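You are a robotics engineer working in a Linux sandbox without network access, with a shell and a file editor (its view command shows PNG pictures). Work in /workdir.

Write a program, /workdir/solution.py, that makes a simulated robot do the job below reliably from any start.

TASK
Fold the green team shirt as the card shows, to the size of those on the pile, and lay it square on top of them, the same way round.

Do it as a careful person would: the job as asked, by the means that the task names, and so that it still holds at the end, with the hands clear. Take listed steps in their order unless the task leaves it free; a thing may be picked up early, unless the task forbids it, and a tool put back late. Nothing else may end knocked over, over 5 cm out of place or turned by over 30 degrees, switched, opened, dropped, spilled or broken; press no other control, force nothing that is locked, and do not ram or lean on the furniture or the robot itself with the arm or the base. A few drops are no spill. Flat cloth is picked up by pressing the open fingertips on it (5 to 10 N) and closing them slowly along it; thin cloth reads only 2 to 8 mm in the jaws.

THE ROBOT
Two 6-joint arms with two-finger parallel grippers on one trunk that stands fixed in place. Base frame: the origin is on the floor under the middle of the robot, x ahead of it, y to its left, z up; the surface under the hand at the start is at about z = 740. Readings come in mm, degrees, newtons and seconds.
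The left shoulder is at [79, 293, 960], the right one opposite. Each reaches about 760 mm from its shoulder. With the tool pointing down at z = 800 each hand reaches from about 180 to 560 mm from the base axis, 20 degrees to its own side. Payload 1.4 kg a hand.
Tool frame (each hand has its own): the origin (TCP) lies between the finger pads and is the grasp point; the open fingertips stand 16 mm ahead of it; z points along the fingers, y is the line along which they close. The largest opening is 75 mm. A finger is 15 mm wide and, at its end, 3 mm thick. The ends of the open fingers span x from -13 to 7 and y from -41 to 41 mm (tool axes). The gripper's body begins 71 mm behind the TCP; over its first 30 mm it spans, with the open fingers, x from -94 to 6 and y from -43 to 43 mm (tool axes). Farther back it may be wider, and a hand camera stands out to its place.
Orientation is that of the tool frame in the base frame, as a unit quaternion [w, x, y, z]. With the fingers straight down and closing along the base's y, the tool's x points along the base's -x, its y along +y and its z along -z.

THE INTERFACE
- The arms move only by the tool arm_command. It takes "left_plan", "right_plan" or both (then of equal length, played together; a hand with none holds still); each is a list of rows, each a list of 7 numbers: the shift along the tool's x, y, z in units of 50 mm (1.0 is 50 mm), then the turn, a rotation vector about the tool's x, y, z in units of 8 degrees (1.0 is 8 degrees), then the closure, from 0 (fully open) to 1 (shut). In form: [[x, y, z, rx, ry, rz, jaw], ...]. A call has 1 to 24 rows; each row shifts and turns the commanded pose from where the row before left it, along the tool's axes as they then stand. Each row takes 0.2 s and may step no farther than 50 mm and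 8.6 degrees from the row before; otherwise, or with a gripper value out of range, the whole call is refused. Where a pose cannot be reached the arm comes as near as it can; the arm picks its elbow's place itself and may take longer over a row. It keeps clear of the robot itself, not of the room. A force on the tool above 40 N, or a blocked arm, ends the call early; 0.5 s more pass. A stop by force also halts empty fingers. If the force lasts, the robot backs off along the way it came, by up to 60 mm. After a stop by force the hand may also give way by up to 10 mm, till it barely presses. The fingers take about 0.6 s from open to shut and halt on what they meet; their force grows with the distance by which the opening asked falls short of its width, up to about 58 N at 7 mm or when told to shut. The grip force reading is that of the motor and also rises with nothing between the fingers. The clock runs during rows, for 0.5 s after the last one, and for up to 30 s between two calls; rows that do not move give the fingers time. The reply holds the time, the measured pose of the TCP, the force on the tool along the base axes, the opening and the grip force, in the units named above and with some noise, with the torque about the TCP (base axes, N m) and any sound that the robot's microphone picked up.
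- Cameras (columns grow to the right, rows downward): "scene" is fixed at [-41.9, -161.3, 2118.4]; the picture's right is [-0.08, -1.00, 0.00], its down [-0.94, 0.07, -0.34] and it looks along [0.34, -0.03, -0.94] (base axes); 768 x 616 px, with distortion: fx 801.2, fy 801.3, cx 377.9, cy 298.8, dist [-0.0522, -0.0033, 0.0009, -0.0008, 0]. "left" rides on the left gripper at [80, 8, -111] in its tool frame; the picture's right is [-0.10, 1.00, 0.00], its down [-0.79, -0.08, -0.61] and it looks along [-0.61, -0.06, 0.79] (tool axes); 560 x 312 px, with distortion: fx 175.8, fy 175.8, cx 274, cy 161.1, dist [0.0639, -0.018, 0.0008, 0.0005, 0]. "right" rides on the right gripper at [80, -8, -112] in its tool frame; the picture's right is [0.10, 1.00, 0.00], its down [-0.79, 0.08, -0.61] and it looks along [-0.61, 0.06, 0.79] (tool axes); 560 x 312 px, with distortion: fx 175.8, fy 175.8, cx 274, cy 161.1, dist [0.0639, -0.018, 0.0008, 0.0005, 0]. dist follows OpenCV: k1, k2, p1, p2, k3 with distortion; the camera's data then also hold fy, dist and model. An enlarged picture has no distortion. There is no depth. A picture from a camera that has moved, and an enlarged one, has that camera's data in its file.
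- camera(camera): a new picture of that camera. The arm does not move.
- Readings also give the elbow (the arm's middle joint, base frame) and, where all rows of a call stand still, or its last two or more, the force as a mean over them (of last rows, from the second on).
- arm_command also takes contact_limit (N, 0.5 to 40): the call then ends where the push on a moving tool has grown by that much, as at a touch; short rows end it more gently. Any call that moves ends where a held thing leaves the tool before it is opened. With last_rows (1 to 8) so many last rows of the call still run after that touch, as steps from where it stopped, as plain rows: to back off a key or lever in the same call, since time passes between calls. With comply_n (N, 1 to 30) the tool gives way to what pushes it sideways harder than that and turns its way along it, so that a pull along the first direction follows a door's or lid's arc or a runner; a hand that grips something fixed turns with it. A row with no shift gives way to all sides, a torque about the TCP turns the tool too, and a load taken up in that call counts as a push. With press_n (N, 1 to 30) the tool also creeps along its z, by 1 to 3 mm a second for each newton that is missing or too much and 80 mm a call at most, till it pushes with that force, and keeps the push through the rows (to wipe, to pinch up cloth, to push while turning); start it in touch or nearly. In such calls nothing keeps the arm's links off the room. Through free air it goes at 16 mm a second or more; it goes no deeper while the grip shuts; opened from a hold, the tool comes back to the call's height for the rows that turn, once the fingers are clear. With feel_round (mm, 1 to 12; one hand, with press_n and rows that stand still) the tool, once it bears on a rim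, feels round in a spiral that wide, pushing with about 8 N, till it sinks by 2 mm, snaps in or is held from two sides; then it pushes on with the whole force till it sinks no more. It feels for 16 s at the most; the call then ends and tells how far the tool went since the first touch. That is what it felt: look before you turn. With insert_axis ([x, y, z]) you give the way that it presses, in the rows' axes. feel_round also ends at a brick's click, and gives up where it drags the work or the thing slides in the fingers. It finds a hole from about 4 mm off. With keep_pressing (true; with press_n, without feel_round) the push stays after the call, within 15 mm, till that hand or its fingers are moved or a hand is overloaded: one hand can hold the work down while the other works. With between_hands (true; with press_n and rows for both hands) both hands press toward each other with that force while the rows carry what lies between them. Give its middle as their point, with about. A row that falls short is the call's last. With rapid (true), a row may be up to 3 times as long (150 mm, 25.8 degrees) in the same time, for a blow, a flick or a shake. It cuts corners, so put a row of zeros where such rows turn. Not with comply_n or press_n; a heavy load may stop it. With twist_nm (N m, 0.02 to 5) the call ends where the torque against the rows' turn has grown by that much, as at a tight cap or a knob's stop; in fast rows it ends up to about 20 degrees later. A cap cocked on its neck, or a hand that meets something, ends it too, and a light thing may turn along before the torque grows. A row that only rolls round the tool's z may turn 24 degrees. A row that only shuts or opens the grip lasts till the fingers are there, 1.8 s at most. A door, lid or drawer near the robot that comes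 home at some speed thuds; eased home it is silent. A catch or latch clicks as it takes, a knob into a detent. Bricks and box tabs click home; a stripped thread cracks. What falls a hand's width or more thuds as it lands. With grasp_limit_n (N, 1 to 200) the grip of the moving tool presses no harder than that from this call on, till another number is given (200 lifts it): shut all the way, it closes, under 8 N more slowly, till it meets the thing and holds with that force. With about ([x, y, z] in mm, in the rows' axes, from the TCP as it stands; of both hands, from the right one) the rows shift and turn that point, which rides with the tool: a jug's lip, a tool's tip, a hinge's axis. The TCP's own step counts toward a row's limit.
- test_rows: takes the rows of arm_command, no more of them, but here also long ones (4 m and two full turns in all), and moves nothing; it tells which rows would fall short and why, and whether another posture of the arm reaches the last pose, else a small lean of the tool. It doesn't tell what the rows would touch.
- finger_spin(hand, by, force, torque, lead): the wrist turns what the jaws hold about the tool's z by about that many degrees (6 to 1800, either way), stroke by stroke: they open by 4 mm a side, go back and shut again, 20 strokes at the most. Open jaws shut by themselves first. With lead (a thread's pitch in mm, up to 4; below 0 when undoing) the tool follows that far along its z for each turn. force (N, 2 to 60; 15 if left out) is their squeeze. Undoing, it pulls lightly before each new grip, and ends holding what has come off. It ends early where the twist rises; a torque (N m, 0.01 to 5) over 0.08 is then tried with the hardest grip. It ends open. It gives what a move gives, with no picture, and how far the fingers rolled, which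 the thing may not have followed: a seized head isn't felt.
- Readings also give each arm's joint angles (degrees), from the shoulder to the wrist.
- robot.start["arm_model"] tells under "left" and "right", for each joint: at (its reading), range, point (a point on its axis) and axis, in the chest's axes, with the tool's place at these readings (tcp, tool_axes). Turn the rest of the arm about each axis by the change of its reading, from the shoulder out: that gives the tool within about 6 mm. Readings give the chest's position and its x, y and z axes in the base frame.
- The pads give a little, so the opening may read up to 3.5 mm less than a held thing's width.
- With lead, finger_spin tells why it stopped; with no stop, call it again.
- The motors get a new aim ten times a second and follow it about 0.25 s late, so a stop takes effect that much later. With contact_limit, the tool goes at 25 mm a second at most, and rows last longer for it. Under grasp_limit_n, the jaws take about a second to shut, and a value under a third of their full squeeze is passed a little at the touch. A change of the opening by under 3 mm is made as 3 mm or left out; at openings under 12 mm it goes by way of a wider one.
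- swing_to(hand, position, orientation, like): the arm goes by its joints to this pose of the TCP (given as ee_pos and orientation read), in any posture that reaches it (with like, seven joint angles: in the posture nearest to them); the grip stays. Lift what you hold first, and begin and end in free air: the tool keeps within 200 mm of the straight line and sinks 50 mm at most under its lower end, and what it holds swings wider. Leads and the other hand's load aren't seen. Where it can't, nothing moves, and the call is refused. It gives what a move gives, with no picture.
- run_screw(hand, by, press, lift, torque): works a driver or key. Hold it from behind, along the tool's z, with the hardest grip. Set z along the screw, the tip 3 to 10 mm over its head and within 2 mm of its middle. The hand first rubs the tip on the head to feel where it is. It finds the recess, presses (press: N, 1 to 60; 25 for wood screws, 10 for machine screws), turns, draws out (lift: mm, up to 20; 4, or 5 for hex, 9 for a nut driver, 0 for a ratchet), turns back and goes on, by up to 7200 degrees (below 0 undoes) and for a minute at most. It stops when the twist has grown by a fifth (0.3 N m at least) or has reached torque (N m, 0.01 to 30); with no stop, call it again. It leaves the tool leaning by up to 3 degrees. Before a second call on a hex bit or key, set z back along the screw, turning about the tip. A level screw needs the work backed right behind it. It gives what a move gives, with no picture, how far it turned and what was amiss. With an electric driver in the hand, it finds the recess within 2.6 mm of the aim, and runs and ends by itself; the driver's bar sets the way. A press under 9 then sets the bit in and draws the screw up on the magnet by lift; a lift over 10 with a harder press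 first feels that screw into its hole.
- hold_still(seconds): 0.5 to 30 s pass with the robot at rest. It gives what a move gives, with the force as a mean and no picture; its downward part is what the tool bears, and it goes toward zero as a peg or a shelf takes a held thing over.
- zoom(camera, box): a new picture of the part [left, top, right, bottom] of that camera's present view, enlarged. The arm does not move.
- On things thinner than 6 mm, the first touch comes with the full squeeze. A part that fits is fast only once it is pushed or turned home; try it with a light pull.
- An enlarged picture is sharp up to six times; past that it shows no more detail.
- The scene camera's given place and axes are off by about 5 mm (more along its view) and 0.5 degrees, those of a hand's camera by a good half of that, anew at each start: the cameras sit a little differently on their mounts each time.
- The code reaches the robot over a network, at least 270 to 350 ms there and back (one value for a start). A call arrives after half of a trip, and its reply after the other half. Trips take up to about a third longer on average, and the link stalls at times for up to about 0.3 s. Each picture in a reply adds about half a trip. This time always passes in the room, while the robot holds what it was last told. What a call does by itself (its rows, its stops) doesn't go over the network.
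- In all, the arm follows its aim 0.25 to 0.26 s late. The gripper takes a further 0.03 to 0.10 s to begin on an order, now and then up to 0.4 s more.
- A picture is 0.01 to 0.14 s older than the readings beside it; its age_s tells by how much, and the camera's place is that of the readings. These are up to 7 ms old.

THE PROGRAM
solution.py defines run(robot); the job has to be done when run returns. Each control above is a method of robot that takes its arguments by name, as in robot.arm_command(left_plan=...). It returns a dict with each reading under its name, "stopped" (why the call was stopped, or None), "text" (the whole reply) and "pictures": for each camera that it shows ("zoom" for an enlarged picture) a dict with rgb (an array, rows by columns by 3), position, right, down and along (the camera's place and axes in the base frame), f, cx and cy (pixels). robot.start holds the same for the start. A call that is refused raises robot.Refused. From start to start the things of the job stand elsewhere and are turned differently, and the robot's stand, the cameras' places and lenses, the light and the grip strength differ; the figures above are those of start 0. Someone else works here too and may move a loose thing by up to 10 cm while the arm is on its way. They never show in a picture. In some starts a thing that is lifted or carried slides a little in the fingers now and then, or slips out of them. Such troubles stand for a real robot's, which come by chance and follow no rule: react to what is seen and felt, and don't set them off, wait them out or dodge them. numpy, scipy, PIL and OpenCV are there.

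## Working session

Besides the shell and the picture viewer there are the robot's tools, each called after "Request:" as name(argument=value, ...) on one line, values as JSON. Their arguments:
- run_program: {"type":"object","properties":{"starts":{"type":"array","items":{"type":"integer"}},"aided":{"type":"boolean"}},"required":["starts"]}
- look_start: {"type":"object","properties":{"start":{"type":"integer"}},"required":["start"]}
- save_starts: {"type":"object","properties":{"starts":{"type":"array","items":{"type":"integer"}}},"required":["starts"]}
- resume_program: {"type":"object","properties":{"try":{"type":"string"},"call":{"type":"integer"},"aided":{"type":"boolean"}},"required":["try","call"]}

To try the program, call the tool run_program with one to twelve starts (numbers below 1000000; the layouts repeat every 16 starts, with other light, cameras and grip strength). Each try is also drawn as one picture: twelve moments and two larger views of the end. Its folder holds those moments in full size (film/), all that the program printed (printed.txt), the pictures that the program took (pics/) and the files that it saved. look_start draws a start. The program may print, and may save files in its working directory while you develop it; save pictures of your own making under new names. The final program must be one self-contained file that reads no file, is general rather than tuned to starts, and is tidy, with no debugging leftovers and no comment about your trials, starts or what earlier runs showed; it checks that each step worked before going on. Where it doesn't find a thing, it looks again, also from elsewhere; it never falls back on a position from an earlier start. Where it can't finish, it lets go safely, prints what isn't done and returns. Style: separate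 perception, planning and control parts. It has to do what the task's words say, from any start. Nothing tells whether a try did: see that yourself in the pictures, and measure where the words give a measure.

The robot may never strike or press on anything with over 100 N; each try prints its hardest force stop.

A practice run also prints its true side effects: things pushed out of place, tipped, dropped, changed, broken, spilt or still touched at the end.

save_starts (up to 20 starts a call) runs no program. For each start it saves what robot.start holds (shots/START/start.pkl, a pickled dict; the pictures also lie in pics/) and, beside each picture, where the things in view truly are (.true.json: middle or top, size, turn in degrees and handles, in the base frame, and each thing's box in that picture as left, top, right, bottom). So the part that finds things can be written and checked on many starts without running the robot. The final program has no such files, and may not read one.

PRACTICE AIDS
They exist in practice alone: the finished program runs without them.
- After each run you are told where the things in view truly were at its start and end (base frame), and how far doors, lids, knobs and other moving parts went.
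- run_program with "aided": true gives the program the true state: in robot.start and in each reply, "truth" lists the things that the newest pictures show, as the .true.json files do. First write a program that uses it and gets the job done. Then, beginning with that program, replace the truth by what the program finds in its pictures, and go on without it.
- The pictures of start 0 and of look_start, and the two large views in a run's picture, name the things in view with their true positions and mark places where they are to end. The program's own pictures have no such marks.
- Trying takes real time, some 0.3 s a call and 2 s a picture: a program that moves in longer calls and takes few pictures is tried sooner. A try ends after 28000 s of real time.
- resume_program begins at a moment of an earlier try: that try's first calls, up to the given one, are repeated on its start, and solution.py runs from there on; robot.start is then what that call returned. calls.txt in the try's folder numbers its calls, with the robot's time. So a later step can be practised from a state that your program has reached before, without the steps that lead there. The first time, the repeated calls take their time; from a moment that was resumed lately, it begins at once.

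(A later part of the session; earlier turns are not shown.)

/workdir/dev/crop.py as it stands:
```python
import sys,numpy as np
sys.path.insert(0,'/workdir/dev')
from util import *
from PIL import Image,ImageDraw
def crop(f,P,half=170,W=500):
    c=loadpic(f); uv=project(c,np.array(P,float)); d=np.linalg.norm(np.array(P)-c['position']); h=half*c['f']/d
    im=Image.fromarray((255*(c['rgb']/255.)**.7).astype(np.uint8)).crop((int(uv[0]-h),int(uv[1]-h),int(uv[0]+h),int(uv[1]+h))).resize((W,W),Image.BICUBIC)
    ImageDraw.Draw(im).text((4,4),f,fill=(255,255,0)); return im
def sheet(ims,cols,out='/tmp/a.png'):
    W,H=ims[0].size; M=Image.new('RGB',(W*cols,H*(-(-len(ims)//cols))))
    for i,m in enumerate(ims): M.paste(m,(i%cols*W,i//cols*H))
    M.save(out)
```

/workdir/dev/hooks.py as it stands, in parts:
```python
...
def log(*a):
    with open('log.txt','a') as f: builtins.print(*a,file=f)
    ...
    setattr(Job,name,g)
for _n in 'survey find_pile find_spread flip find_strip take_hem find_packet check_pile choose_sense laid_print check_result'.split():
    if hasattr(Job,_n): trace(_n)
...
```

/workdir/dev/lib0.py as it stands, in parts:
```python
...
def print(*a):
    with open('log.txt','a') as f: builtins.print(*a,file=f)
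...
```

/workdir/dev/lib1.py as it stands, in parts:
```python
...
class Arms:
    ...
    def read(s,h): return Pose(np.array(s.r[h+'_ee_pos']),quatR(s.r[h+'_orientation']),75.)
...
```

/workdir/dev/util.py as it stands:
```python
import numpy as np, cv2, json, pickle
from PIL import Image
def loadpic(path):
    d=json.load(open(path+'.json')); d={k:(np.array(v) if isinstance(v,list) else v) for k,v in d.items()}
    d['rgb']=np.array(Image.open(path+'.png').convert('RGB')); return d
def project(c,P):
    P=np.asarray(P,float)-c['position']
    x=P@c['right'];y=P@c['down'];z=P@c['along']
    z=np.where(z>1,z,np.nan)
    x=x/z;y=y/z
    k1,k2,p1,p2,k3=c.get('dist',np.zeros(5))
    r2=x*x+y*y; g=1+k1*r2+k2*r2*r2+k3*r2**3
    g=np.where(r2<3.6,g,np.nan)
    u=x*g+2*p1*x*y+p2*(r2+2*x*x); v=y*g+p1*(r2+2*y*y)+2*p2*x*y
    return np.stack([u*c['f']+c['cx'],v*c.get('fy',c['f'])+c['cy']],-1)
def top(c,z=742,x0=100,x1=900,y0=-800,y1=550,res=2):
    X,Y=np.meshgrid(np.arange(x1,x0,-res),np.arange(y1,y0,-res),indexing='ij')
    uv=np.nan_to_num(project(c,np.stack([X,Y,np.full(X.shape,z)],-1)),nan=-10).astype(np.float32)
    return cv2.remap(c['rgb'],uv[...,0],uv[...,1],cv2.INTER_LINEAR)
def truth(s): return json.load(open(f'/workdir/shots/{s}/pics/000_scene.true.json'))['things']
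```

View /tmp/a.png

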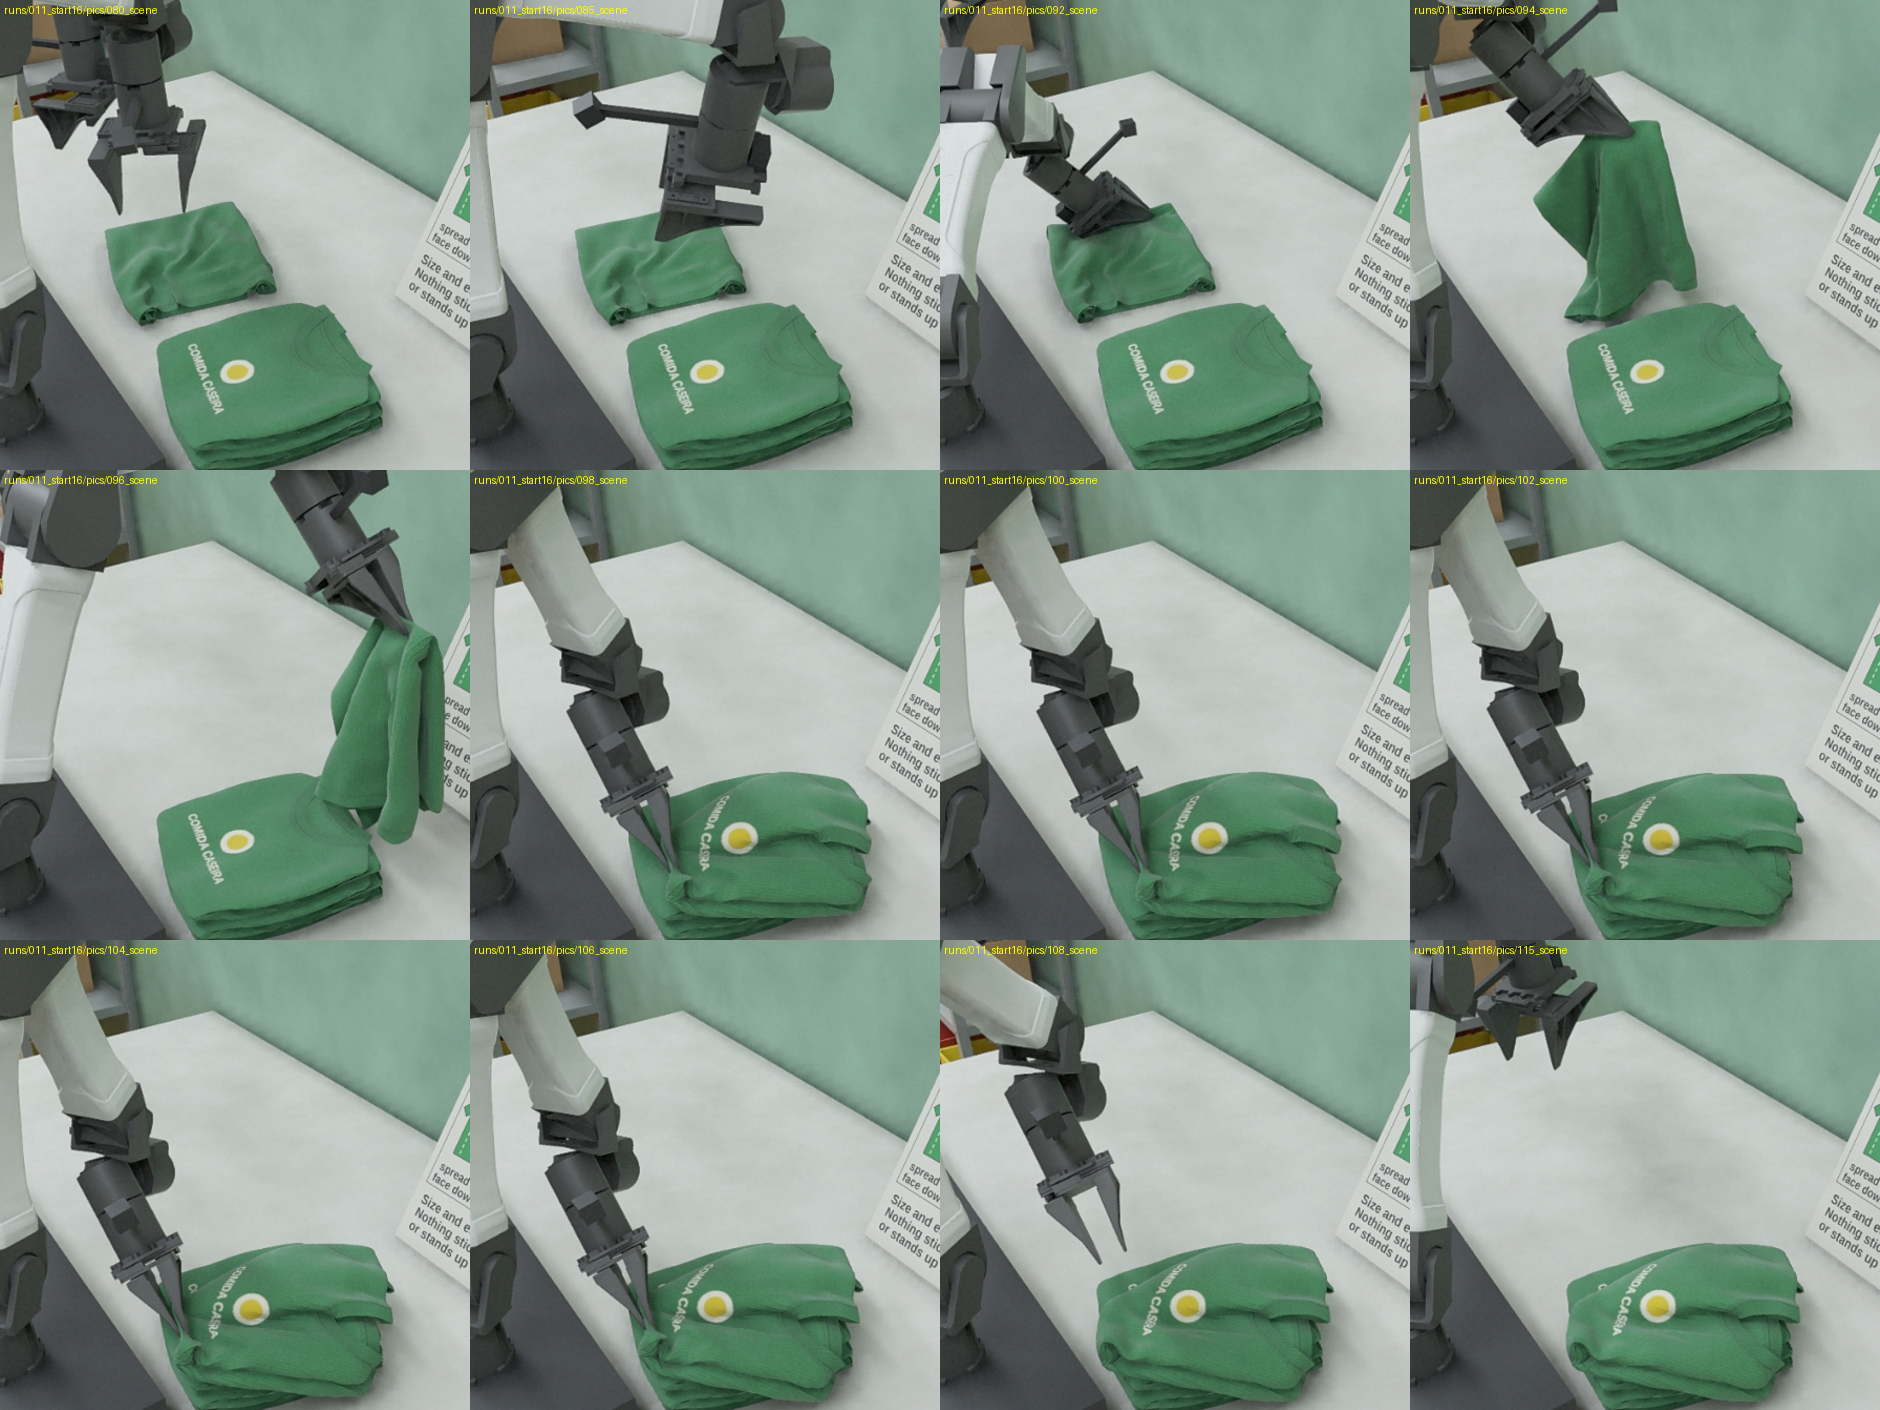

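```bash
cd /workdir; cat dev/e6.py | cut -c1-220; ls runs | grep -E '^00[89]|^010' | tr '\n' ' '; ls runs/009_start52/pics/*.png | xargs -n1 basename | tr '\n' ' '
```

```text
MOCK='MOCK' in os.environ
def pinch(A,grips):
    """grips: hand -> (point of the still finger, direction to the moving finger, R, opening, depth, tool point)"""
    def at(h,z,o):
        p,out,R,op,depth,pt=grips[h]; return pose(p+out*o/2+UP*z,R,o,pt)
    P={}
    for h,(p,out,R,op,depth,pt) in grips.items():
        P[h]=line(A.cmd[h],at(h,-depth,op),4)+line(at(h,-depth,op),at(h,-depth,0),6)+[at(h,-depth,0)]*2
    A.play(P); builtins.print('op',[A.r[h+'_opening'] for h in grips],end=' ')
def hover(A,grips,z=25,hi=80):
    P={}; T={h:[pose(p+out*op/2+UP*k,R,op,pt) for k in (hi,z)] for h,(p,out,R,op,depth,pt) in grips.items()}
    n=max(len(swing(h,A.cmd[h],T[h][0])) for h in T)
    A.play({h:swing(h,A.cmd[h],T[h][0],n)+line(*T[h],3) for h in T})
def sleeve(A,F,h,side,a=45,g=26,op=46,du=12,hk=0.4,over=7,z1=18,press=12,sweep=35):
    u,v=np.array([383,277])+a*np.array([-.84,-.54])-g*np.array([-.54,.84]); u1,v1=u+du,216-v-over
    (p,),(a0,)=fit(h,[F.P(u,side*(v+op/2),0)],[F.yaw+side*25,8,0],[(4,6),(7,6),(1,0)],name='cuff')
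    (q,),(a1,)=fit(h,[F.P(u1,side*(v1-sweep-10),z1)],[2*F.yaw-a0[0],8,side*20],[(4,8),(7,7),(6,8)],name='cuff end')
    G={h:(F.P(u,side*v,0),side*p.R[:,1],p.R,op,press,None)}; hover(A,G,15,70); pinch(A,G)
    s=np.arange(17)/16; p0=F.P(u,side*v,8); b=F.P(u1,side*v1,z1); d=np.linalg.norm(p0-b)/2
    pts=p0+np.outer((1-np.cos(np.pi*s))/2,b-p0)+np.outer(hk*d*np.sin(np.pi*s),UP)
    path=[pose(x,orient(*(a0+(a1-a0)*k)),0.) for x,k in zip(pts,s)]; A.play({h:path})
    e=path[-1]; lead=-side*e.R[:,1]; o=shifted(e,lead*15+UP*max(0,-lead[2]*30),30.); w=shifted(o,-side*F.b*sweep); up=shifted(w,[-35,0,45])
    A.play({h:line(e,o,2)+[o]+line(o,w,3)+line(w,up,2)+swing(h,up,pose(F.P(200,side*150,190),orient(F.yaw,12),75.))}); A.pic(h,'scene')
def hem(A,F,g=32,op=48,inset=24,press=4,xf=262,H=280,z1=32,sweep=30,uend=470,roll1=0):
    t=A.truth[0]; vv=76
    if not MOCK:
        c=np.array(t['corners'])[:,:2]; k=np.argsort(F.uv(c)[:,0]); o=c[k[:2]].mean(0); F=Frame(o,bearing(c[k[2:]].mean(0)-o)); vv=np.clip(np.linalg.norm(c[k[0]]-c[k[1]])/2-inset,68,85)
    u0=-2; v0=0
    A.go(**{h:pose(F.P(70,s*125,130),orient(F.yaw-s*90,22),75.) for h,s in SIDE.items()})
    for lean in (19,22,25,28,32):
        G={}; ang={}; T={}
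        for h,s in SIDE.items():
            (p,),(ang[h],)=fit(h,[F.P(u0+g-op/2,v0+s*vv,0)],[F.yaw-s*90,lean,0],[(1,0),(1,0),(3,8)],name='hem')
            G[h]=(F.P(u0+g,v0+s*vv,0),-F.a,p.R,op,press,None); w=F.b*s*-3
            T[h]=[shifted(p,w+UP*80),shifted(p,w-UP*press),shifted(p,w+F.a*op/2+UP*8)]+fit(h,F.P(np.array([(xf-F.o[0])/F.a[0],130,230]),s*(vv-3),np.array([H,190,40])),ang[h]*[1,1,0],[(1,0),(1,0),(4,12)])[0]
        if A.reachable(T): break
    builtins.print('lean',lean,'vv',round(vv),end=' ')
    hover(A,G,30,80); A.pic('left'); pinch(A,G)
    if min(A.r['left_opening'],A.r['right_opening'])<.3: raise Abort()
    uf=(xf-F.o[0])/F.a[0]; k=np.arange(11)/10
    A.play({h:fit(h,F.P(u0+g+(uf-u0-g)*k,v0+s*vv+0*k,8+(H-8)*k),ang[h]*[1,1,0]+np.outer(1-k,ang[h]*[0,0,1]),[(1,0),(1,0),(4,12)],name='lift')[0] for h,s in SIDE.items()})
    A.pic('scene'); builtins.print('lifted',local(F,A.truth[0]))
    un,vn=(uf+275,v0) if MOCK else F.uv(A.truth[0]['neck']); ue=un-483+uend-g; um=un+15-244+10; Hm=245-g-10
    k=np.arange(1,13)/12*np.pi/2; U=np.r_[uf,(uf+um)/2,um,um+(ue-um)*np.sin(k),ue+15+sweep]; Z=np.r_[H,(H+Hm)/2,Hm,z1+(Hm-z1)*np.cos(k),z1]; V=v0+(vn-v0)*np.linspace(0,1,len(U))
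    P={h:fit(h,F.P(U,V+s*vv,Z),ang[h]*[1,1,0]+np.outer(np.linspace(0,1,len(U)),[0,0,s*roll1]),[(1,0),(1,0),(4,12)],name='lay hem')[0] for h,s in SIDE.items()}
    A.play({h:P[h][:-1] for h in P}); A.pic('scene'); builtins.print('laid',local(F,A.truth[0]))
    Q={}
    for h,s in SIDE.items():
        e,w=P[h][-2],P[h][-1]._replace(gap=30.); o=shifted(e,F.a*15,30.); up=shifted(w,-F.a*30+UP*50)
        Q[h]=line(e,o,2)+[o]+line(o,w,3)+line(w,up,2)+swing(h,up,pose(F.P(um+60,v0+s*150,190),orient(F.yaw-s*70,15),75.),7)
    A.play(Q); A.pic('scene','left','right'); builtins.print('hem done',local(F,A.truth[0]))
    return Frame(F.P(um+112,v0),F.yaw)
def packet(t,guess):
    if MOCK: return guess,244,215
    c=np.array(t['corners'])[:,:2]; n=np.array(t['neck'][:2]); k=np.argsort(guess.uv(c)[:,0]); f=c[k[:2]].mean(0); e=c[k[2:]].mean(0)
    F=Frame((f+e)/2,bearing(e-f)); q=F.uv(c); lo,hi=q[k[:2],0].min()-3,F.uv(n)[0]+15
    return Frame(F.P((lo+hi)/2,0),F.yaw),hi-lo,np.ptp(q[:,1])
def spin(A,K,goal,turn,press=10):
    h='right'; n=int(abs(turn)/8)+1; k=np.arange(n+1)/n; az=bearing(K.o-BASE[h])
    pts=K.o+np.outer(k,goal-K.o)-UP*press
    path,ang=fit(h,pts,np.c_[az-turn/2+turn*k,13+0*k,0*k],[(1,0),(3,6),(1,0)],75.,name='spin')
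    a=path[0]; A.play({'left':swing('left',A.cmd['left'],PARK['left']),h:swing(h,A.cmd[h],shifted(a,UP*110))+line(shifted(a,UP*110),shifted(a,UP*65),2)})
    e=path[-1]; A.play({h:line(A.cmd[h],a,4)+path+[e]+line(e,shifted(e,UP*90),3)}); A.pic(h,'scene')
def transfer(A,K,L,W,pile,edge,sg,g=40,op=60,lean=-42,press=6,ex=1.5,roll1=0,sweep=25,z1=18):
    h='right'; yaw=wrap(pile['yaw']+90); c=np.array([*pile['centre'][:2],802.])
    if edge=='fold': dp=yaw; out=K.yaw+180; size=L; S=244
    else: dp=yaw-90; out=K.yaw-90; size=W; S=215
    d=heading(dp); o=heading(out); Lh=size-g+5; near=c-d*S/2
    wish=lambda y,r=0: np.stack(np.broadcast_arrays(y+90*sg,lean,-sg*r),-1)
    (_,p),_=fit(h,K.o+o*(size/2-g+op/2)+np.outer([75,0],UP),wish(out),[(3,3),(1,0),(3,2)],point=BLADE,name='clamp')
    G={h:(K.o+o*(size/2-g),o,p.R,op,press,BLADE)}
    k=np.arange(13)/12; p0=G[h][0]+UP*8; top=K.o-o*(size/2-40)+UP*(Lh+20)
    lift=p0+np.outer(1-np.cos(k*np.pi/2),(top-p0)*[1,1,0])+np.outer(np.sin(k*np.pi/2),(top-p0)*UP); ly=out+0*k
    far=near+d*(S+25)+UP*(Lh+25); k=np.arange(1,17)/16; k=k*k*(3-2*k); A0=top-BASE[h]; A1=far-BASE[h]
    r=np.hypot(*A0[:2])+(np.hypot(*A1[:2])-np.hypot(*A0[:2]))*k; carry=BASE[h]+heading(bearing(A0)+(bearing(A1)-bearing(A0))*k)*r[:,None]; carry[:,2]=top[2]+(far[2]-top[2])*np.minimum(1,np.arange(1,17)/4); cy=out+wrap(dp
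    k=np.arange(17)/16; lay=near+np.outer(S+25+(g-S-25)*k,d)+np.outer(z1+(Lh-35-z1)*(1-np.minimum(k/.94,1)**ex),UP)
    pts=np.r_[lift,carry,[far,(far+lay[0])/2],lay]; Y=np.r_[ly,cy,np.full(19,cy[-1])]; Rl=np.r_[np.zeros(31),roll1*k]
    P,ang=fit(h,pts,wish(Y,Rl),[(3,5),(1,0),(6,10)],point=BLADE,name='carry'); log(np.round(ang[::3].T))
    hover(A,G,55,75); A.pic(h); pinch(A,G); A.pic('scene')
    A.play({h:P[:13]}); A.pic('scene'); A.play({h:P[13:30]}); A.pic('scene'); A.play({h:P[30:40]}); A.pic('scene'); A.play({h:P[40:]}); A.pic('scene')
    e=P[-1]; y=e.R[:,1]*np.sign(e.R[:,1]@d)
    if sweep: o=shifted(e,-y*15+UP*max(0,y[2]*30),30.); w=shifted(o,-d*sweep)
    else: o=shifted(e,y*12,25.); w=shifted(o,np.cross(y,np.cross(UP,y))*25-d*10)
    for _ in range(6):
        if margin(h,w.p,w.R)<3: w=shifted(o,(w.p-o.p)*.7)
    up=shifted(w,UP*60+d*15)
    for _ in range(6):
        if margin(h,up.p,up.R)<4: up=shifted(up,-heading(bearing(up.p-BASE[h]))*4)
    log('release margin',[round(margin(h,x.p,x.R)) for x in (o,w,up)])
    A.play({h:line(e,o,2)+[o]+line(o,w,3)+line(w,up,3)})
    A.pic('scene'); builtins.print('end',local(Frame(c,yaw),A.truth[0],'corners'))
    A.go(right=pose(c+d*30+UP*150,orient(bearing(c-BASE[h]),14),75.)); A.pic(h)
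    A.go(right=Pose(np.array([330,0,1000.]),orient(30,10),75.)); A.pic('scene')
def run(robot):
    try: job(robot)
    except Abort: builtins.print('aborted')
def job(robot):
    k=variant(); A=Arms(robot); A.truth=robot.start['truth']; F=shirt_frame(A.truth[0]); n=(k//16)%4
    pile={13:dict(centre=[319,-358],yaw=-103),4:dict(centre=[355,-439],yaw=-119),2:dict(centre=[411,-517],yaw=-69)}[k%16]
    edge='side' if k%16==2 else 'fold'
    A.go(**PARK)
    for h,side in SIDE.items():
        sleeve(A,F,h,side)
        if side==1: A.go(left=PARK[h])
    A.mark('sides')
    K=hem(A,F,**[dict(),dict(g=40,op=56,sweep=38),dict(roll1=-20),dict(g=26,op=44,sweep=20,H=260)][n]); A.mark('hem')
    K,L,W=packet(A.truth[0],K); goal=np.array([360,-40,TABLE]); az=bearing(goal-BASE['right'])
    sg=-1 if k%16==13 else 1; turn=wrap((az+12*sg-180 if edge=='fold' else az+12*sg+90)-K.yaw)
    builtins.print('packet',round(L),round(W),round(K.yaw)); want=K.yaw+turn
    if L>300: raise Abort()
    for i in range(2):
        spin(A,K,goal,wrap(want-K.yaw),[10,4,16,10][n]); A.mark('spun')
        K,L,W=packet(A.truth[0],Frame(goal,want) if MOCK else Frame(goal,bearing(np.array(A.truth[0]['neck'])-A.truth[0]['centre']))); builtins.print('packet',round(L),round(W),round(wrap(K.yaw-want)))
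        if abs(wrap(K.yaw-want))<14: break
    transfer(A,K,L,W,pile,edge,sg,**[dict(roll1=24*(sg<0)),dict(g=55,op=72,sweep=40,ex=2,roll1=24*(sg<0)),dict(g=30,op=48,lean=-45,roll1=25,sweep=0),dict(g=45,op=65,lean=-39,roll1=27,sweep=0,ex=1.2)][n]); A.mark('end')
008_start13 008_start18 008_start2 008_start20 008_start29 008_start34 008_start36 008_start4 008_start45 008_start50 008_start52 008_start61 009_start13 009_start18 009_start2 009_start20 009_start29 009_start34 009_start36 009_start4 009_start45 009_start50 009_start52 009_start61 010_start16 010_start17 010_start18 010_start19 010_start21 010_start22 010_start23 010_start24 010_start26 010_start28 010_start46 010_start59 000_left.png 000_right.png 000_scene.png 008_left.png 009_scene.png 017_right.png 018_scene.png 027_left.png 031_scene.png 033_scene.png 035_scene.png 036_left.png 037_right.png 042_right.png 043_scene.png 047_right.png 048_scene.png 051_right.png 053_scene.png 055_scene.png 057_scene.png 059_scene.png 061_scene.png 063_scene.png 065_right.png 068_scene.png 
```

```bash
cd /workdir; python - <<'E'
import sys,glob; sys.path.insert(0,'dev')
from crop import *
ims=[]
for k in (4,20,36,52):
    fs=sorted(glob.glob(f'runs/009_start{k}/pics/*scene.png'))[-7:]
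    for f,P in zip([fs[0],fs[1],fs[2],fs[4],fs[6]],[(400,-10,800),(380,-130,900),(450,-480,940),(340,-430,850),(350,-430,820)]): ims.append(crop(f[:-4],P,190,380))
sheet(ims,5)
E
grep -h -A3 "clamp" runs/009_start52/log.txt | tail -20 | cut -c1-200; tail -22 runs/009_start52/log.txt | cut -c1-200
```

```text
  fit clamp right margin 21 at 0 of 2 why 3 [149. -39.   0.] [149. -39.   0.] [149. -39.   0.]
  fit carry right margin 6 at 24 of 48 why 1 [149. -39.   0.] [ 75. -39. -12.] [ 61. -39. -27.]
[[149. 149. 149. 149. 149. 141. 121.  97.  75.  62.  61.  61.  61.  61.
   61.  61.]
 [  0.   0.   0.   0.   0.   0.   0.  -6. -12. -18. -18.  -9.  -8. -14.
  -19. -24.]]
  c41 t=88.5 rt=1347 right cmd=[479.  38. 808.] err=[-0.6 -0.7  2.1] rot=[ 0.2  0.1 -0.5] F=[0.7, 0.7, 1.3] op=66.0 g=0.1
  c42 pic ('right',) {'name': 'green team shirt', 'centre': [379.0, -16.0, 751.0], 'corners': [[235.0, -78.0, 753.0], [412.0, -159.0, 745.0], [520.0, 23.0, 752.0], [354.0, 123.0, 744.0]], 'top_z': 777
  c43 t=92.3 rt=1417 right cmd=[462.  10. 747.] err=[11.  12.9 24.5] rot=[ 2.8 -3.9 -0.2] F=[0.9, 3.6, 4.3] op=6.4 g=13.7
  c44 pic ('scene',) {'name': 'green team shirt', 'centre': [388.0, -6.0, 751.0], 'corners': [[242.0, -62.0, 753.0], [419.0, -148.0, 745.0], [514.0, 24.0, 752.0], [373.0, 126.0, 751.0]], 'top_z': 777.
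  c45 t=96.2 rt=1511 right cmd=[ 384. -122.  971.] err=[-1.1 -0.3 -2.5] rot=[-0.4  0.4 -0.2] F=[2.2, 4.9, 0.6] op=6.2 g=12.6
  c46 pic ('scene',) {'name': 'green team shirt', 'centre': [341.0, -89.0, 855.0], 'corners': [[234.0, -70.0, 751.0], [392.0, -174.0, 769.0], [435.0, -125.0, 763.0], [284.0, -17.0, 806.0]], 'top_z': 9
  c47 t=101.4 rt=1643 right cmd=[ 454. -556. 1038.] err=[-0.7  1.8 -0.1] rot=[0.4 0.8 0.4] F=[-8.8, 1.7, -3.2] op=4.0 g=54.8
  c48 pic ('scene',) {'name': 'green team shirt', 'centre': [484.0, -516.0, 923.0], 'corners': [[407.0, -564.0, 832.0], [451.0, -614.0, 817.0], [549.0, -452.0, 865.0], [501.0, -408.0, 822.0]], 'top_z'
  c49 t=104.8 rt=1731 right cmd=[ 357. -502.  910.] err=[-0.6 -1.2 -2.4] rot=[ 0.5  0.3 -0. ] F=[5.4, -0.6, -0.9] op=4.0 g=54.3
  c50 pic ('scene',) {'name': 'green team shirt', 'centre': [437.0, -496.0, 823.0], 'corners': [[322.0, -537.0, 880.0], [461.0, -616.0, 761.0], [554.0, -462.0, 763.0], [421.0, -384.0, 892.0]], 'top_z'
  c51 t=107.8 rt=1804 right cmd=[ 256. -446.  831.] err=[ 1.6 -2.2  2.3] rot=[-0.3 -0.3  0.2] F=[2.7, -2.3, 1.6] op=3.7 g=54.3
  c52 pic ('scene',) {'name': 'green team shirt', 'centre': [369.0, -462.0, 812.0], 'corners': [[235.0, -492.0, 817.0], [411.0, -605.0, 785.0], [516.0, -410.0, 807.0], [328.0, -331.0, 824.0]], 'top_z'
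release margin [30, 28, 36]
  c53 t=111.0 rt=1836 right cmd=[ 261. -449.  917.] err=[-2.3  0.1 -0.8] rot=[-0.2  0.2 -0. ] F=[1.0, 1.0, -2.3] op=25.3 g=0.0
  c54 pic ('scene',) {'name': 'green team shirt', 'centre': [369.0, -462.0, 811.0], 'corners': [[232.0, -490.0, 814.0], [411.0, -605.0, 785.0], [516.0, -410.0, 807.0], [327.0, -329.0, 828.0]], 'top_z'
  c55 t=115.1 rt=1841 right cmd=[ 384. -455.  969.] err=[-2.   0.2  1.2] rot=[-0.5  0.1  0.1] F=[3.7, -0.2, 1.2] op=75.0 g=0.1
  c56 pic ('right',) {'name': 'green team shirt', 'centre': [369.0, -462.0, 811.0], 'corners': [[232.0, -490.0, 814.0], [411.0, -605.0, 785.0], [516.0, -410.0, 807.0], [327.0, -329.0, 828.0]], 'top_z'
  c57 t=118.6 rt=1844 right cmd=[ 330.    0. 1000.] err=[-1.7  0.7  1.1] rot=[0.2 0.2 0.2] F=[-6.2, -6.8, -4.9] op=75.0 g=0.1
  c58 pic ('scene',) {'name': 'green team shirt', 'centre': [369.0, -462.0, 811.0], 'corners': [[232.0, -490.0, 814.0], [411.0, -605.0, 785.0], [516.0, -410.0, 807.0], [327.0, -329.0, 828.0]], 'top_z'
MARK end 58 {"left": [[300.0, 480.0, 980.0], [-0.51563, 2.92426, 0.04511], 75.0], "right": [[330.0, 0.0, 1000.0], [-0.76928, 2.87098, 0.0673], 75.0]}Traceback (most recent call last):
  File "<stdin>", line 6, in <module>
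IndexError: list index out of range
```

View /tmp/a.png

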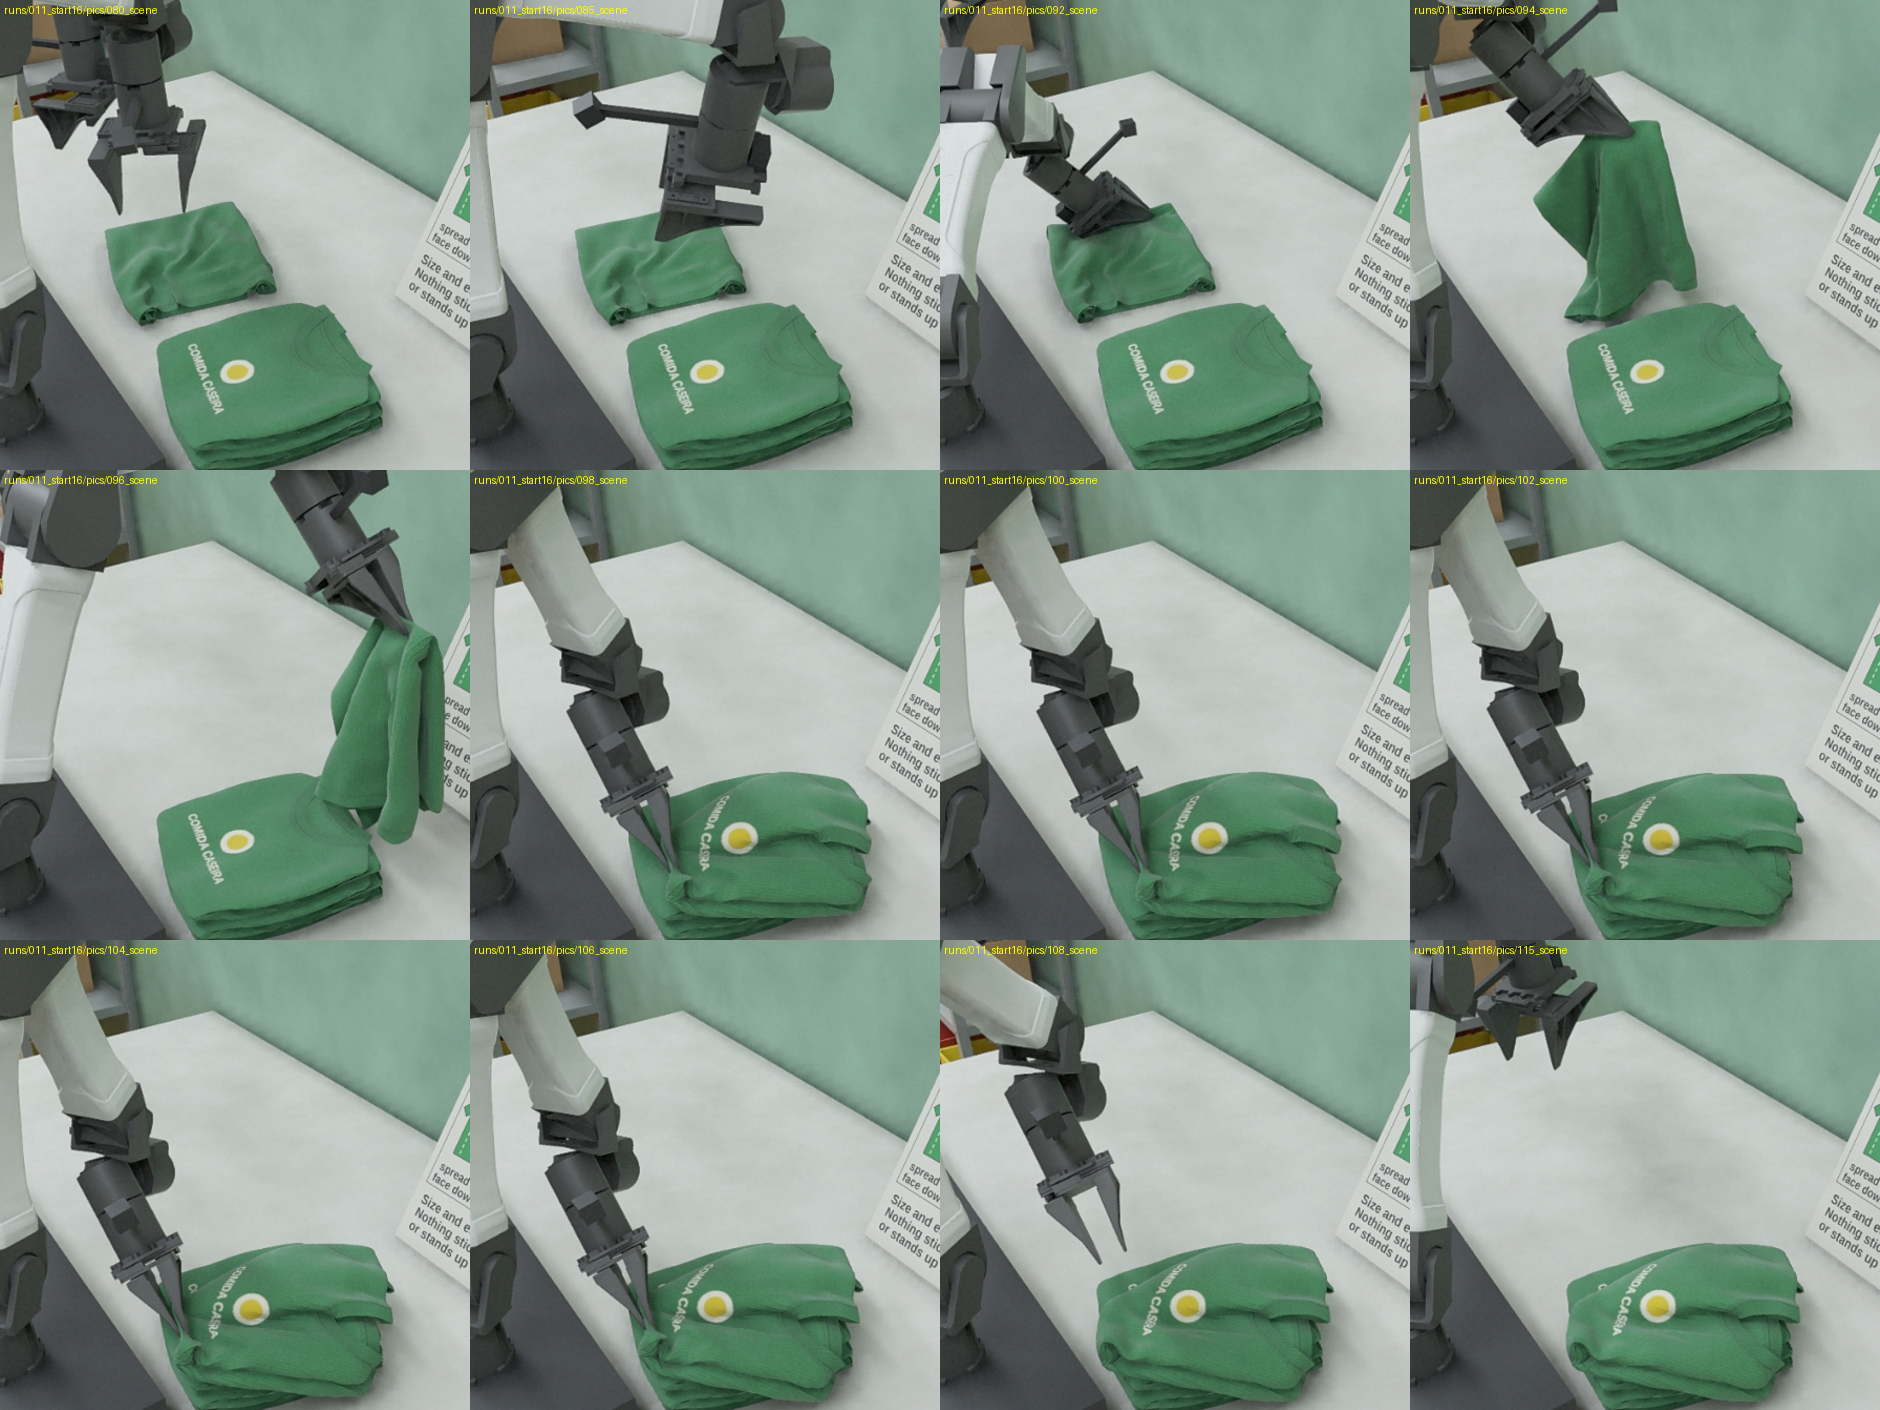

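```bash
cd /workdir; python - <<'E'
import sys,glob; sys.path.insert(0,'dev')
from crop import *
ims=[]
for k in (20,52,13,29,45,61,36):
    fs=sorted(glob.glob(f'runs/009_start{k}/pics/*scene.png'))
    L=open(f'runs/009_start{k}/log.txt').read()
    if 'MARK end' not in L: print('no',k); continue
    fs=fs[-7:]
    y=-430 if k%16==4 else -358
    for f,P in zip([fs[0],fs[1],fs[2],fs[4],fs[6]],[(400,-10,800),(380,-130,900),(450,y-50,940),(340,y,850),(350,y,820)]): ims.append(crop(f[:-4],P,190,340))
sheet(ims[:25],5)
E
```

```text
no 13
```

View /tmp/a.png

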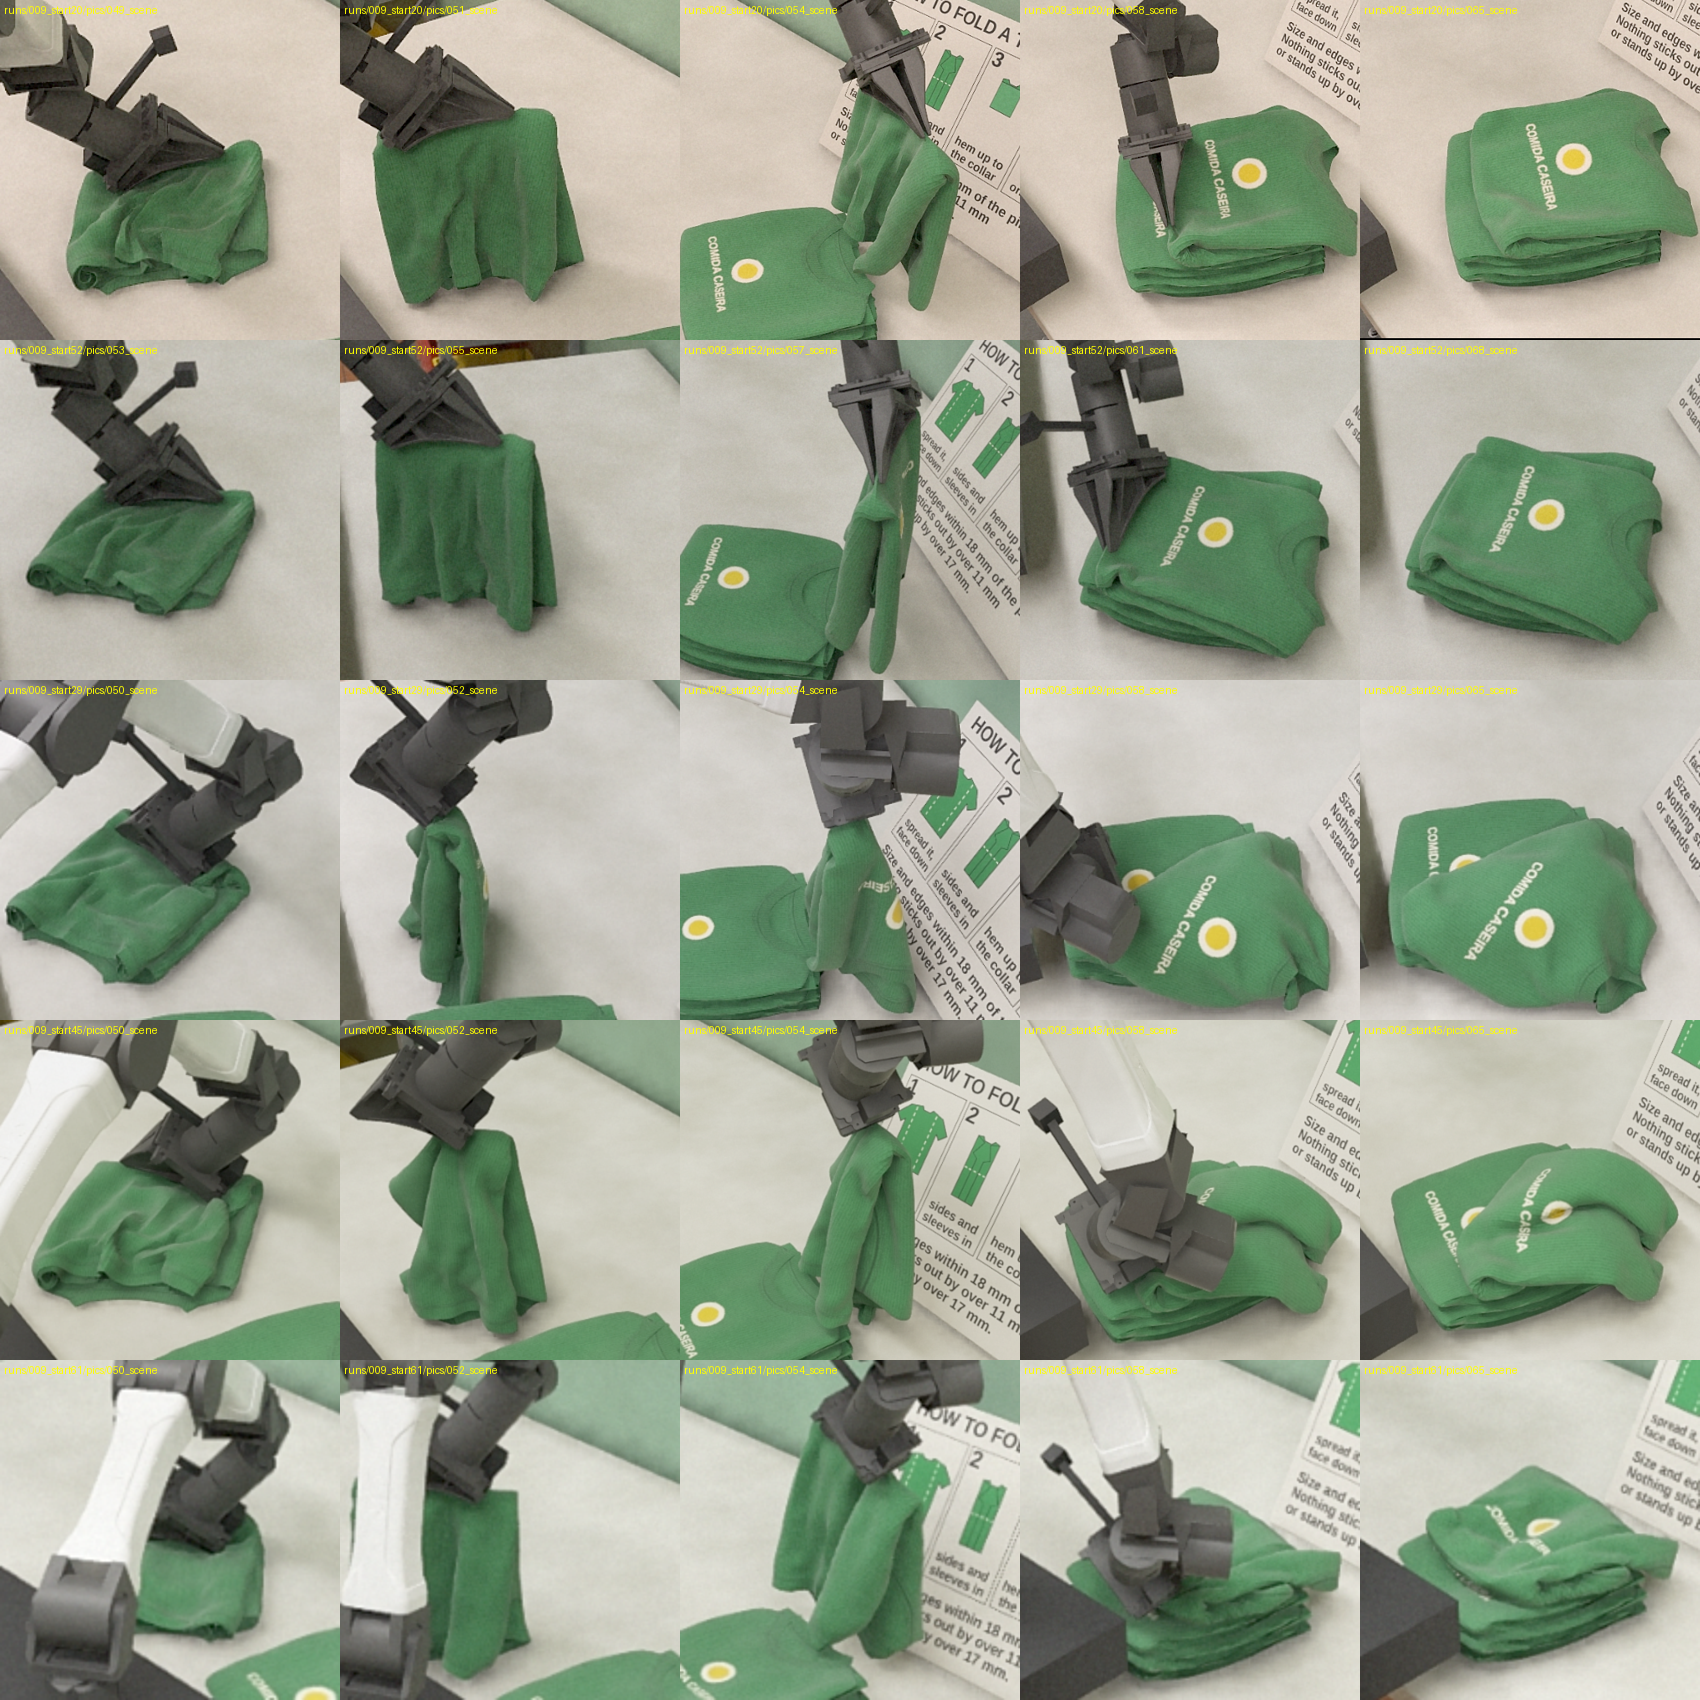

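```bash
cd /workdir; cat > dev/pf.py <<'E'
import sys,glob,re; sys.path.insert(0,'/workdir/dev')
from crop import *
def calls(d): return {int(l.split()[0]):l.split()[-1] for l in open(d+'/calls.txt')}
def picfile(d):
    cams=[k for k,v in sorted(calls(d).items()) if v=='camera']; fs=[f for f in sorted(glob.glob(d+'/pics/*.png')) if '000_' not in f]
    return dict(zip(cams,fs))
E
python - <<'E'
import sys; sys.path.insert(0,'/workdir/dev')
from pf import *
ims=[]
for k in (17,20,22,28,29):
    d=f'runs/011_start{k}'; L=open(d+'/log.txt').read(); pf=picfile(d)
    n=int(re.findall(r'check_pile c\d+-(\d+)',L)[-1]); fs=[f for c,f in pf.items() if c>n and 'scene' in f]
    pile=[float(x) for x in re.findall(r'true x (-?\d+), y (-?\d+)',L)[-1]]
    pk=[float(x) for x in re.findall(r'find_packet .*? x (-?\d+), y (-?\d+)',L)[-1]]
    print(k,re.findall('VARIANT.*',L)); print('\n'.join(l[:150] for l in L[L.rindex('check_pile c'):].split('\n')[3:8]))
    for f,P in zip([fs[0],fs[1],fs[2],fs[3],fs[-1]],[(pk[0]+30,pk[1]+40,800),(pk[0],pk[1]-70,900),(pile[0]+100,pile[1]-30,940),(*pile,850),(*pile,820)]): ims.append(crop(f[:-4],P,190,340))
sheet(ims[:25],5)
E
```

```text
17 ['VARIANT A 14 42']
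  c80 t=141.2 rt=1030 right n=5 room=8 at=[443.  70. 794.] [144. -38.  -3.] err=[-1.7  2.4  1.9] F=[-3.6, -6.9, 1.4] op=63.0
  c81 t=145.0 rt=1088 right n=14 room=11 at=[429.  51. 766.] [144. -38.  -5.] err=[18.4 21.  37.8] F=[2.5, 3.5, 8.5] op=7.6
  c83 t=149.2 rt=1146 right n=14 room=15 at=[330. -88. 990.] [144. -38.   0.] err=[ 0.4  0.8 -1.9] F=[3.6, 3.9, -1.0] op=6.9
  c85 t=154.4 rt=1205 right n=19 room=8 at=[ 603. -353. 1048.] [ 99. -38. -23.] err=[-1.4  2.4 -3.1] F=[-1.0, 0.1, -1.5] op=6.6
  c87 t=159.3 rt=1275 right n=18 room=10 at=[ 372. -364.  839.] [ 93. -38. -16.] err=[4.6 1.7 0.6] F=[4.7, 1.2, -1.1] op=6.9
20 ['VARIANT A 2 28']
  c92 t=176.3 rt=1200 right n=5 room=17 at=[491.   1. 792.] [146. -38.  -0.] err=[-0.2  0.1  1.4] F=[-0.7, -1.9, 1.6] op=51.6
  c93 t=179.9 rt=1256 right n=14 room=17 at=[483. -12. 767.] [147. -38.  -2.] err=[22.3 17.  39. ] F=[2.3, 1.8, 8.5] op=4.4
  c95 t=184.3 rt=1333 right n=14 room=12 at=[ 382. -161. 1001.] [146. -38.   0.] err=[ 0.2  3.  -1.5] F=[1.4, 6.2, 0.8] op=4.4
  c97 t=190.1 rt=1426 right n=19 room=8 at=[ 463. -545. 1059.] [ 65. -37. -23.] err=[ 0.1  3.8 -2.8] F=[1.4, 0.9, 0.0] op=4.0
  c99 t=195.1 rt=1501 right n=18 room=9 at=[ 260. -437.  841.] [ 62. -38. -16.] err=[ 2.6 -1.   2.1] F=[2.5, -1.2, -1.0] op=4.0
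22 ['VARIANT B 14 42']
  c88 t=158.5 rt=1212 right n=5 room=10 at=[491.   3. 794.] [138. -38.  -3.] err=[-0.5 -0.1  2.2] F=[1.3, 0.9, -0.1] op=65.7
  c89 t=162.5 rt=1280 right n=14 room=11 at=[476. -14. 765.] [138. -37.  -6.] err=[21.9 13.6 37.5] F=[5.7, 7.8, 6.0] op=4.0
  c91 t=166.7 rt=1353 right n=14 room=11 at=[ 354. -138.  991.] [135. -38.   0.] err=[ 1.9  0.1 -3.4] F=[2.6, 5.5, -0.9] op=3.9
  c93 t=171.8 rt=1427 right n=19 room=9 at=[ 554. -524. 1051.] [ 92. -38. -17.] err=[ 0.6  0.7 -2. ] F=[3.2, 0.6, -0.2] op=3.8
  c95 t=176.7 rt=1501 right n=18 room=8 at=[ 322. -521.  841.] [ 89. -38. -15.] err=[ 4.  -1.8  2.1] F=[3.5, 0.7, -1.0] op=3.8
28 ['VARIANT C 8 34']
  c84 t=153.6 rt=1198 right n=5 room=16 at=[489.  49. 793.] [151. -38.  -0.] err=[ 0.9 -0.2  2.8] F=[-2.3, -4.7, 1.3] op=56.0
  c85 t=157.2 rt=1259 right n=14 room=17 at=[478.  30. 763.] [151. -39.  -2.] err=[20.8 16.9 37. ] F=[2.7, 3.9, 6.1] op=3.4
  c87 t=161.3 rt=1318 right n=14 room=11 at=[ 386. -133. 1005.] [151. -38.   0.] err=[-0.9 -1.3 -3.5] F=[1.7, 7.0, 1.1] op=3.4
  c89 t=166.4 rt=1383 right n=19 room=8 at=[ 478. -399. 1064.] [ 91. -38. -11.] err=[-0.7 -0.1 -4. ] F=[-3.7, -1.3, -2.9] op=3.1
  c91 t=171.3 rt=1456 right n=18 room=10 at=[ 247. -388.  838.] [ 88. -38. -15.] err=[ 4.6 -0.4 -1.2] F=[4.0, -0.2, -1.9] op=3.1
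29 ['VARIANT D 14 42']
  c90 t=168.5 rt=1249 right n=5 room=21 at=[439.  50. 793.] [151. -38.  -0.] err=[-0.5 -0.4  2.2] F=[-3.1, -5.2, 2.8] op=62.9
  c91 t=172.1 rt=1313 right n=14 room=22 at=[426.  29. 764.] [151. -38.  -2.] err=[17.6 15.9 35.2] F=[2.4, 3.0, 6.6] op=5.5
  c93 t=176.3 rt=1376 right n=14 room=21 at=[ 343. -121.  997.] [151. -39.  -0.] err=[0.  0.8 1.6] F=[1.7, 6.0, -0.4] op=5.5
  c95 t=181.9 rt=1434 right n=19 room=8 at=[ 445. -439. 1055.] [ 77. -38. -18.] err=[-0.6  2.1 -0. ] F=[-5.6, -0.5, -4.2] op=5.2
  c97 t=186.8 rt=1490 right n=18 room=9 at=[ 222. -386.  840.] [ 76. -38. -16.] err=[3.1 1.  1.5] F=[3.7, 1.9, -0.5] op=5.2
```

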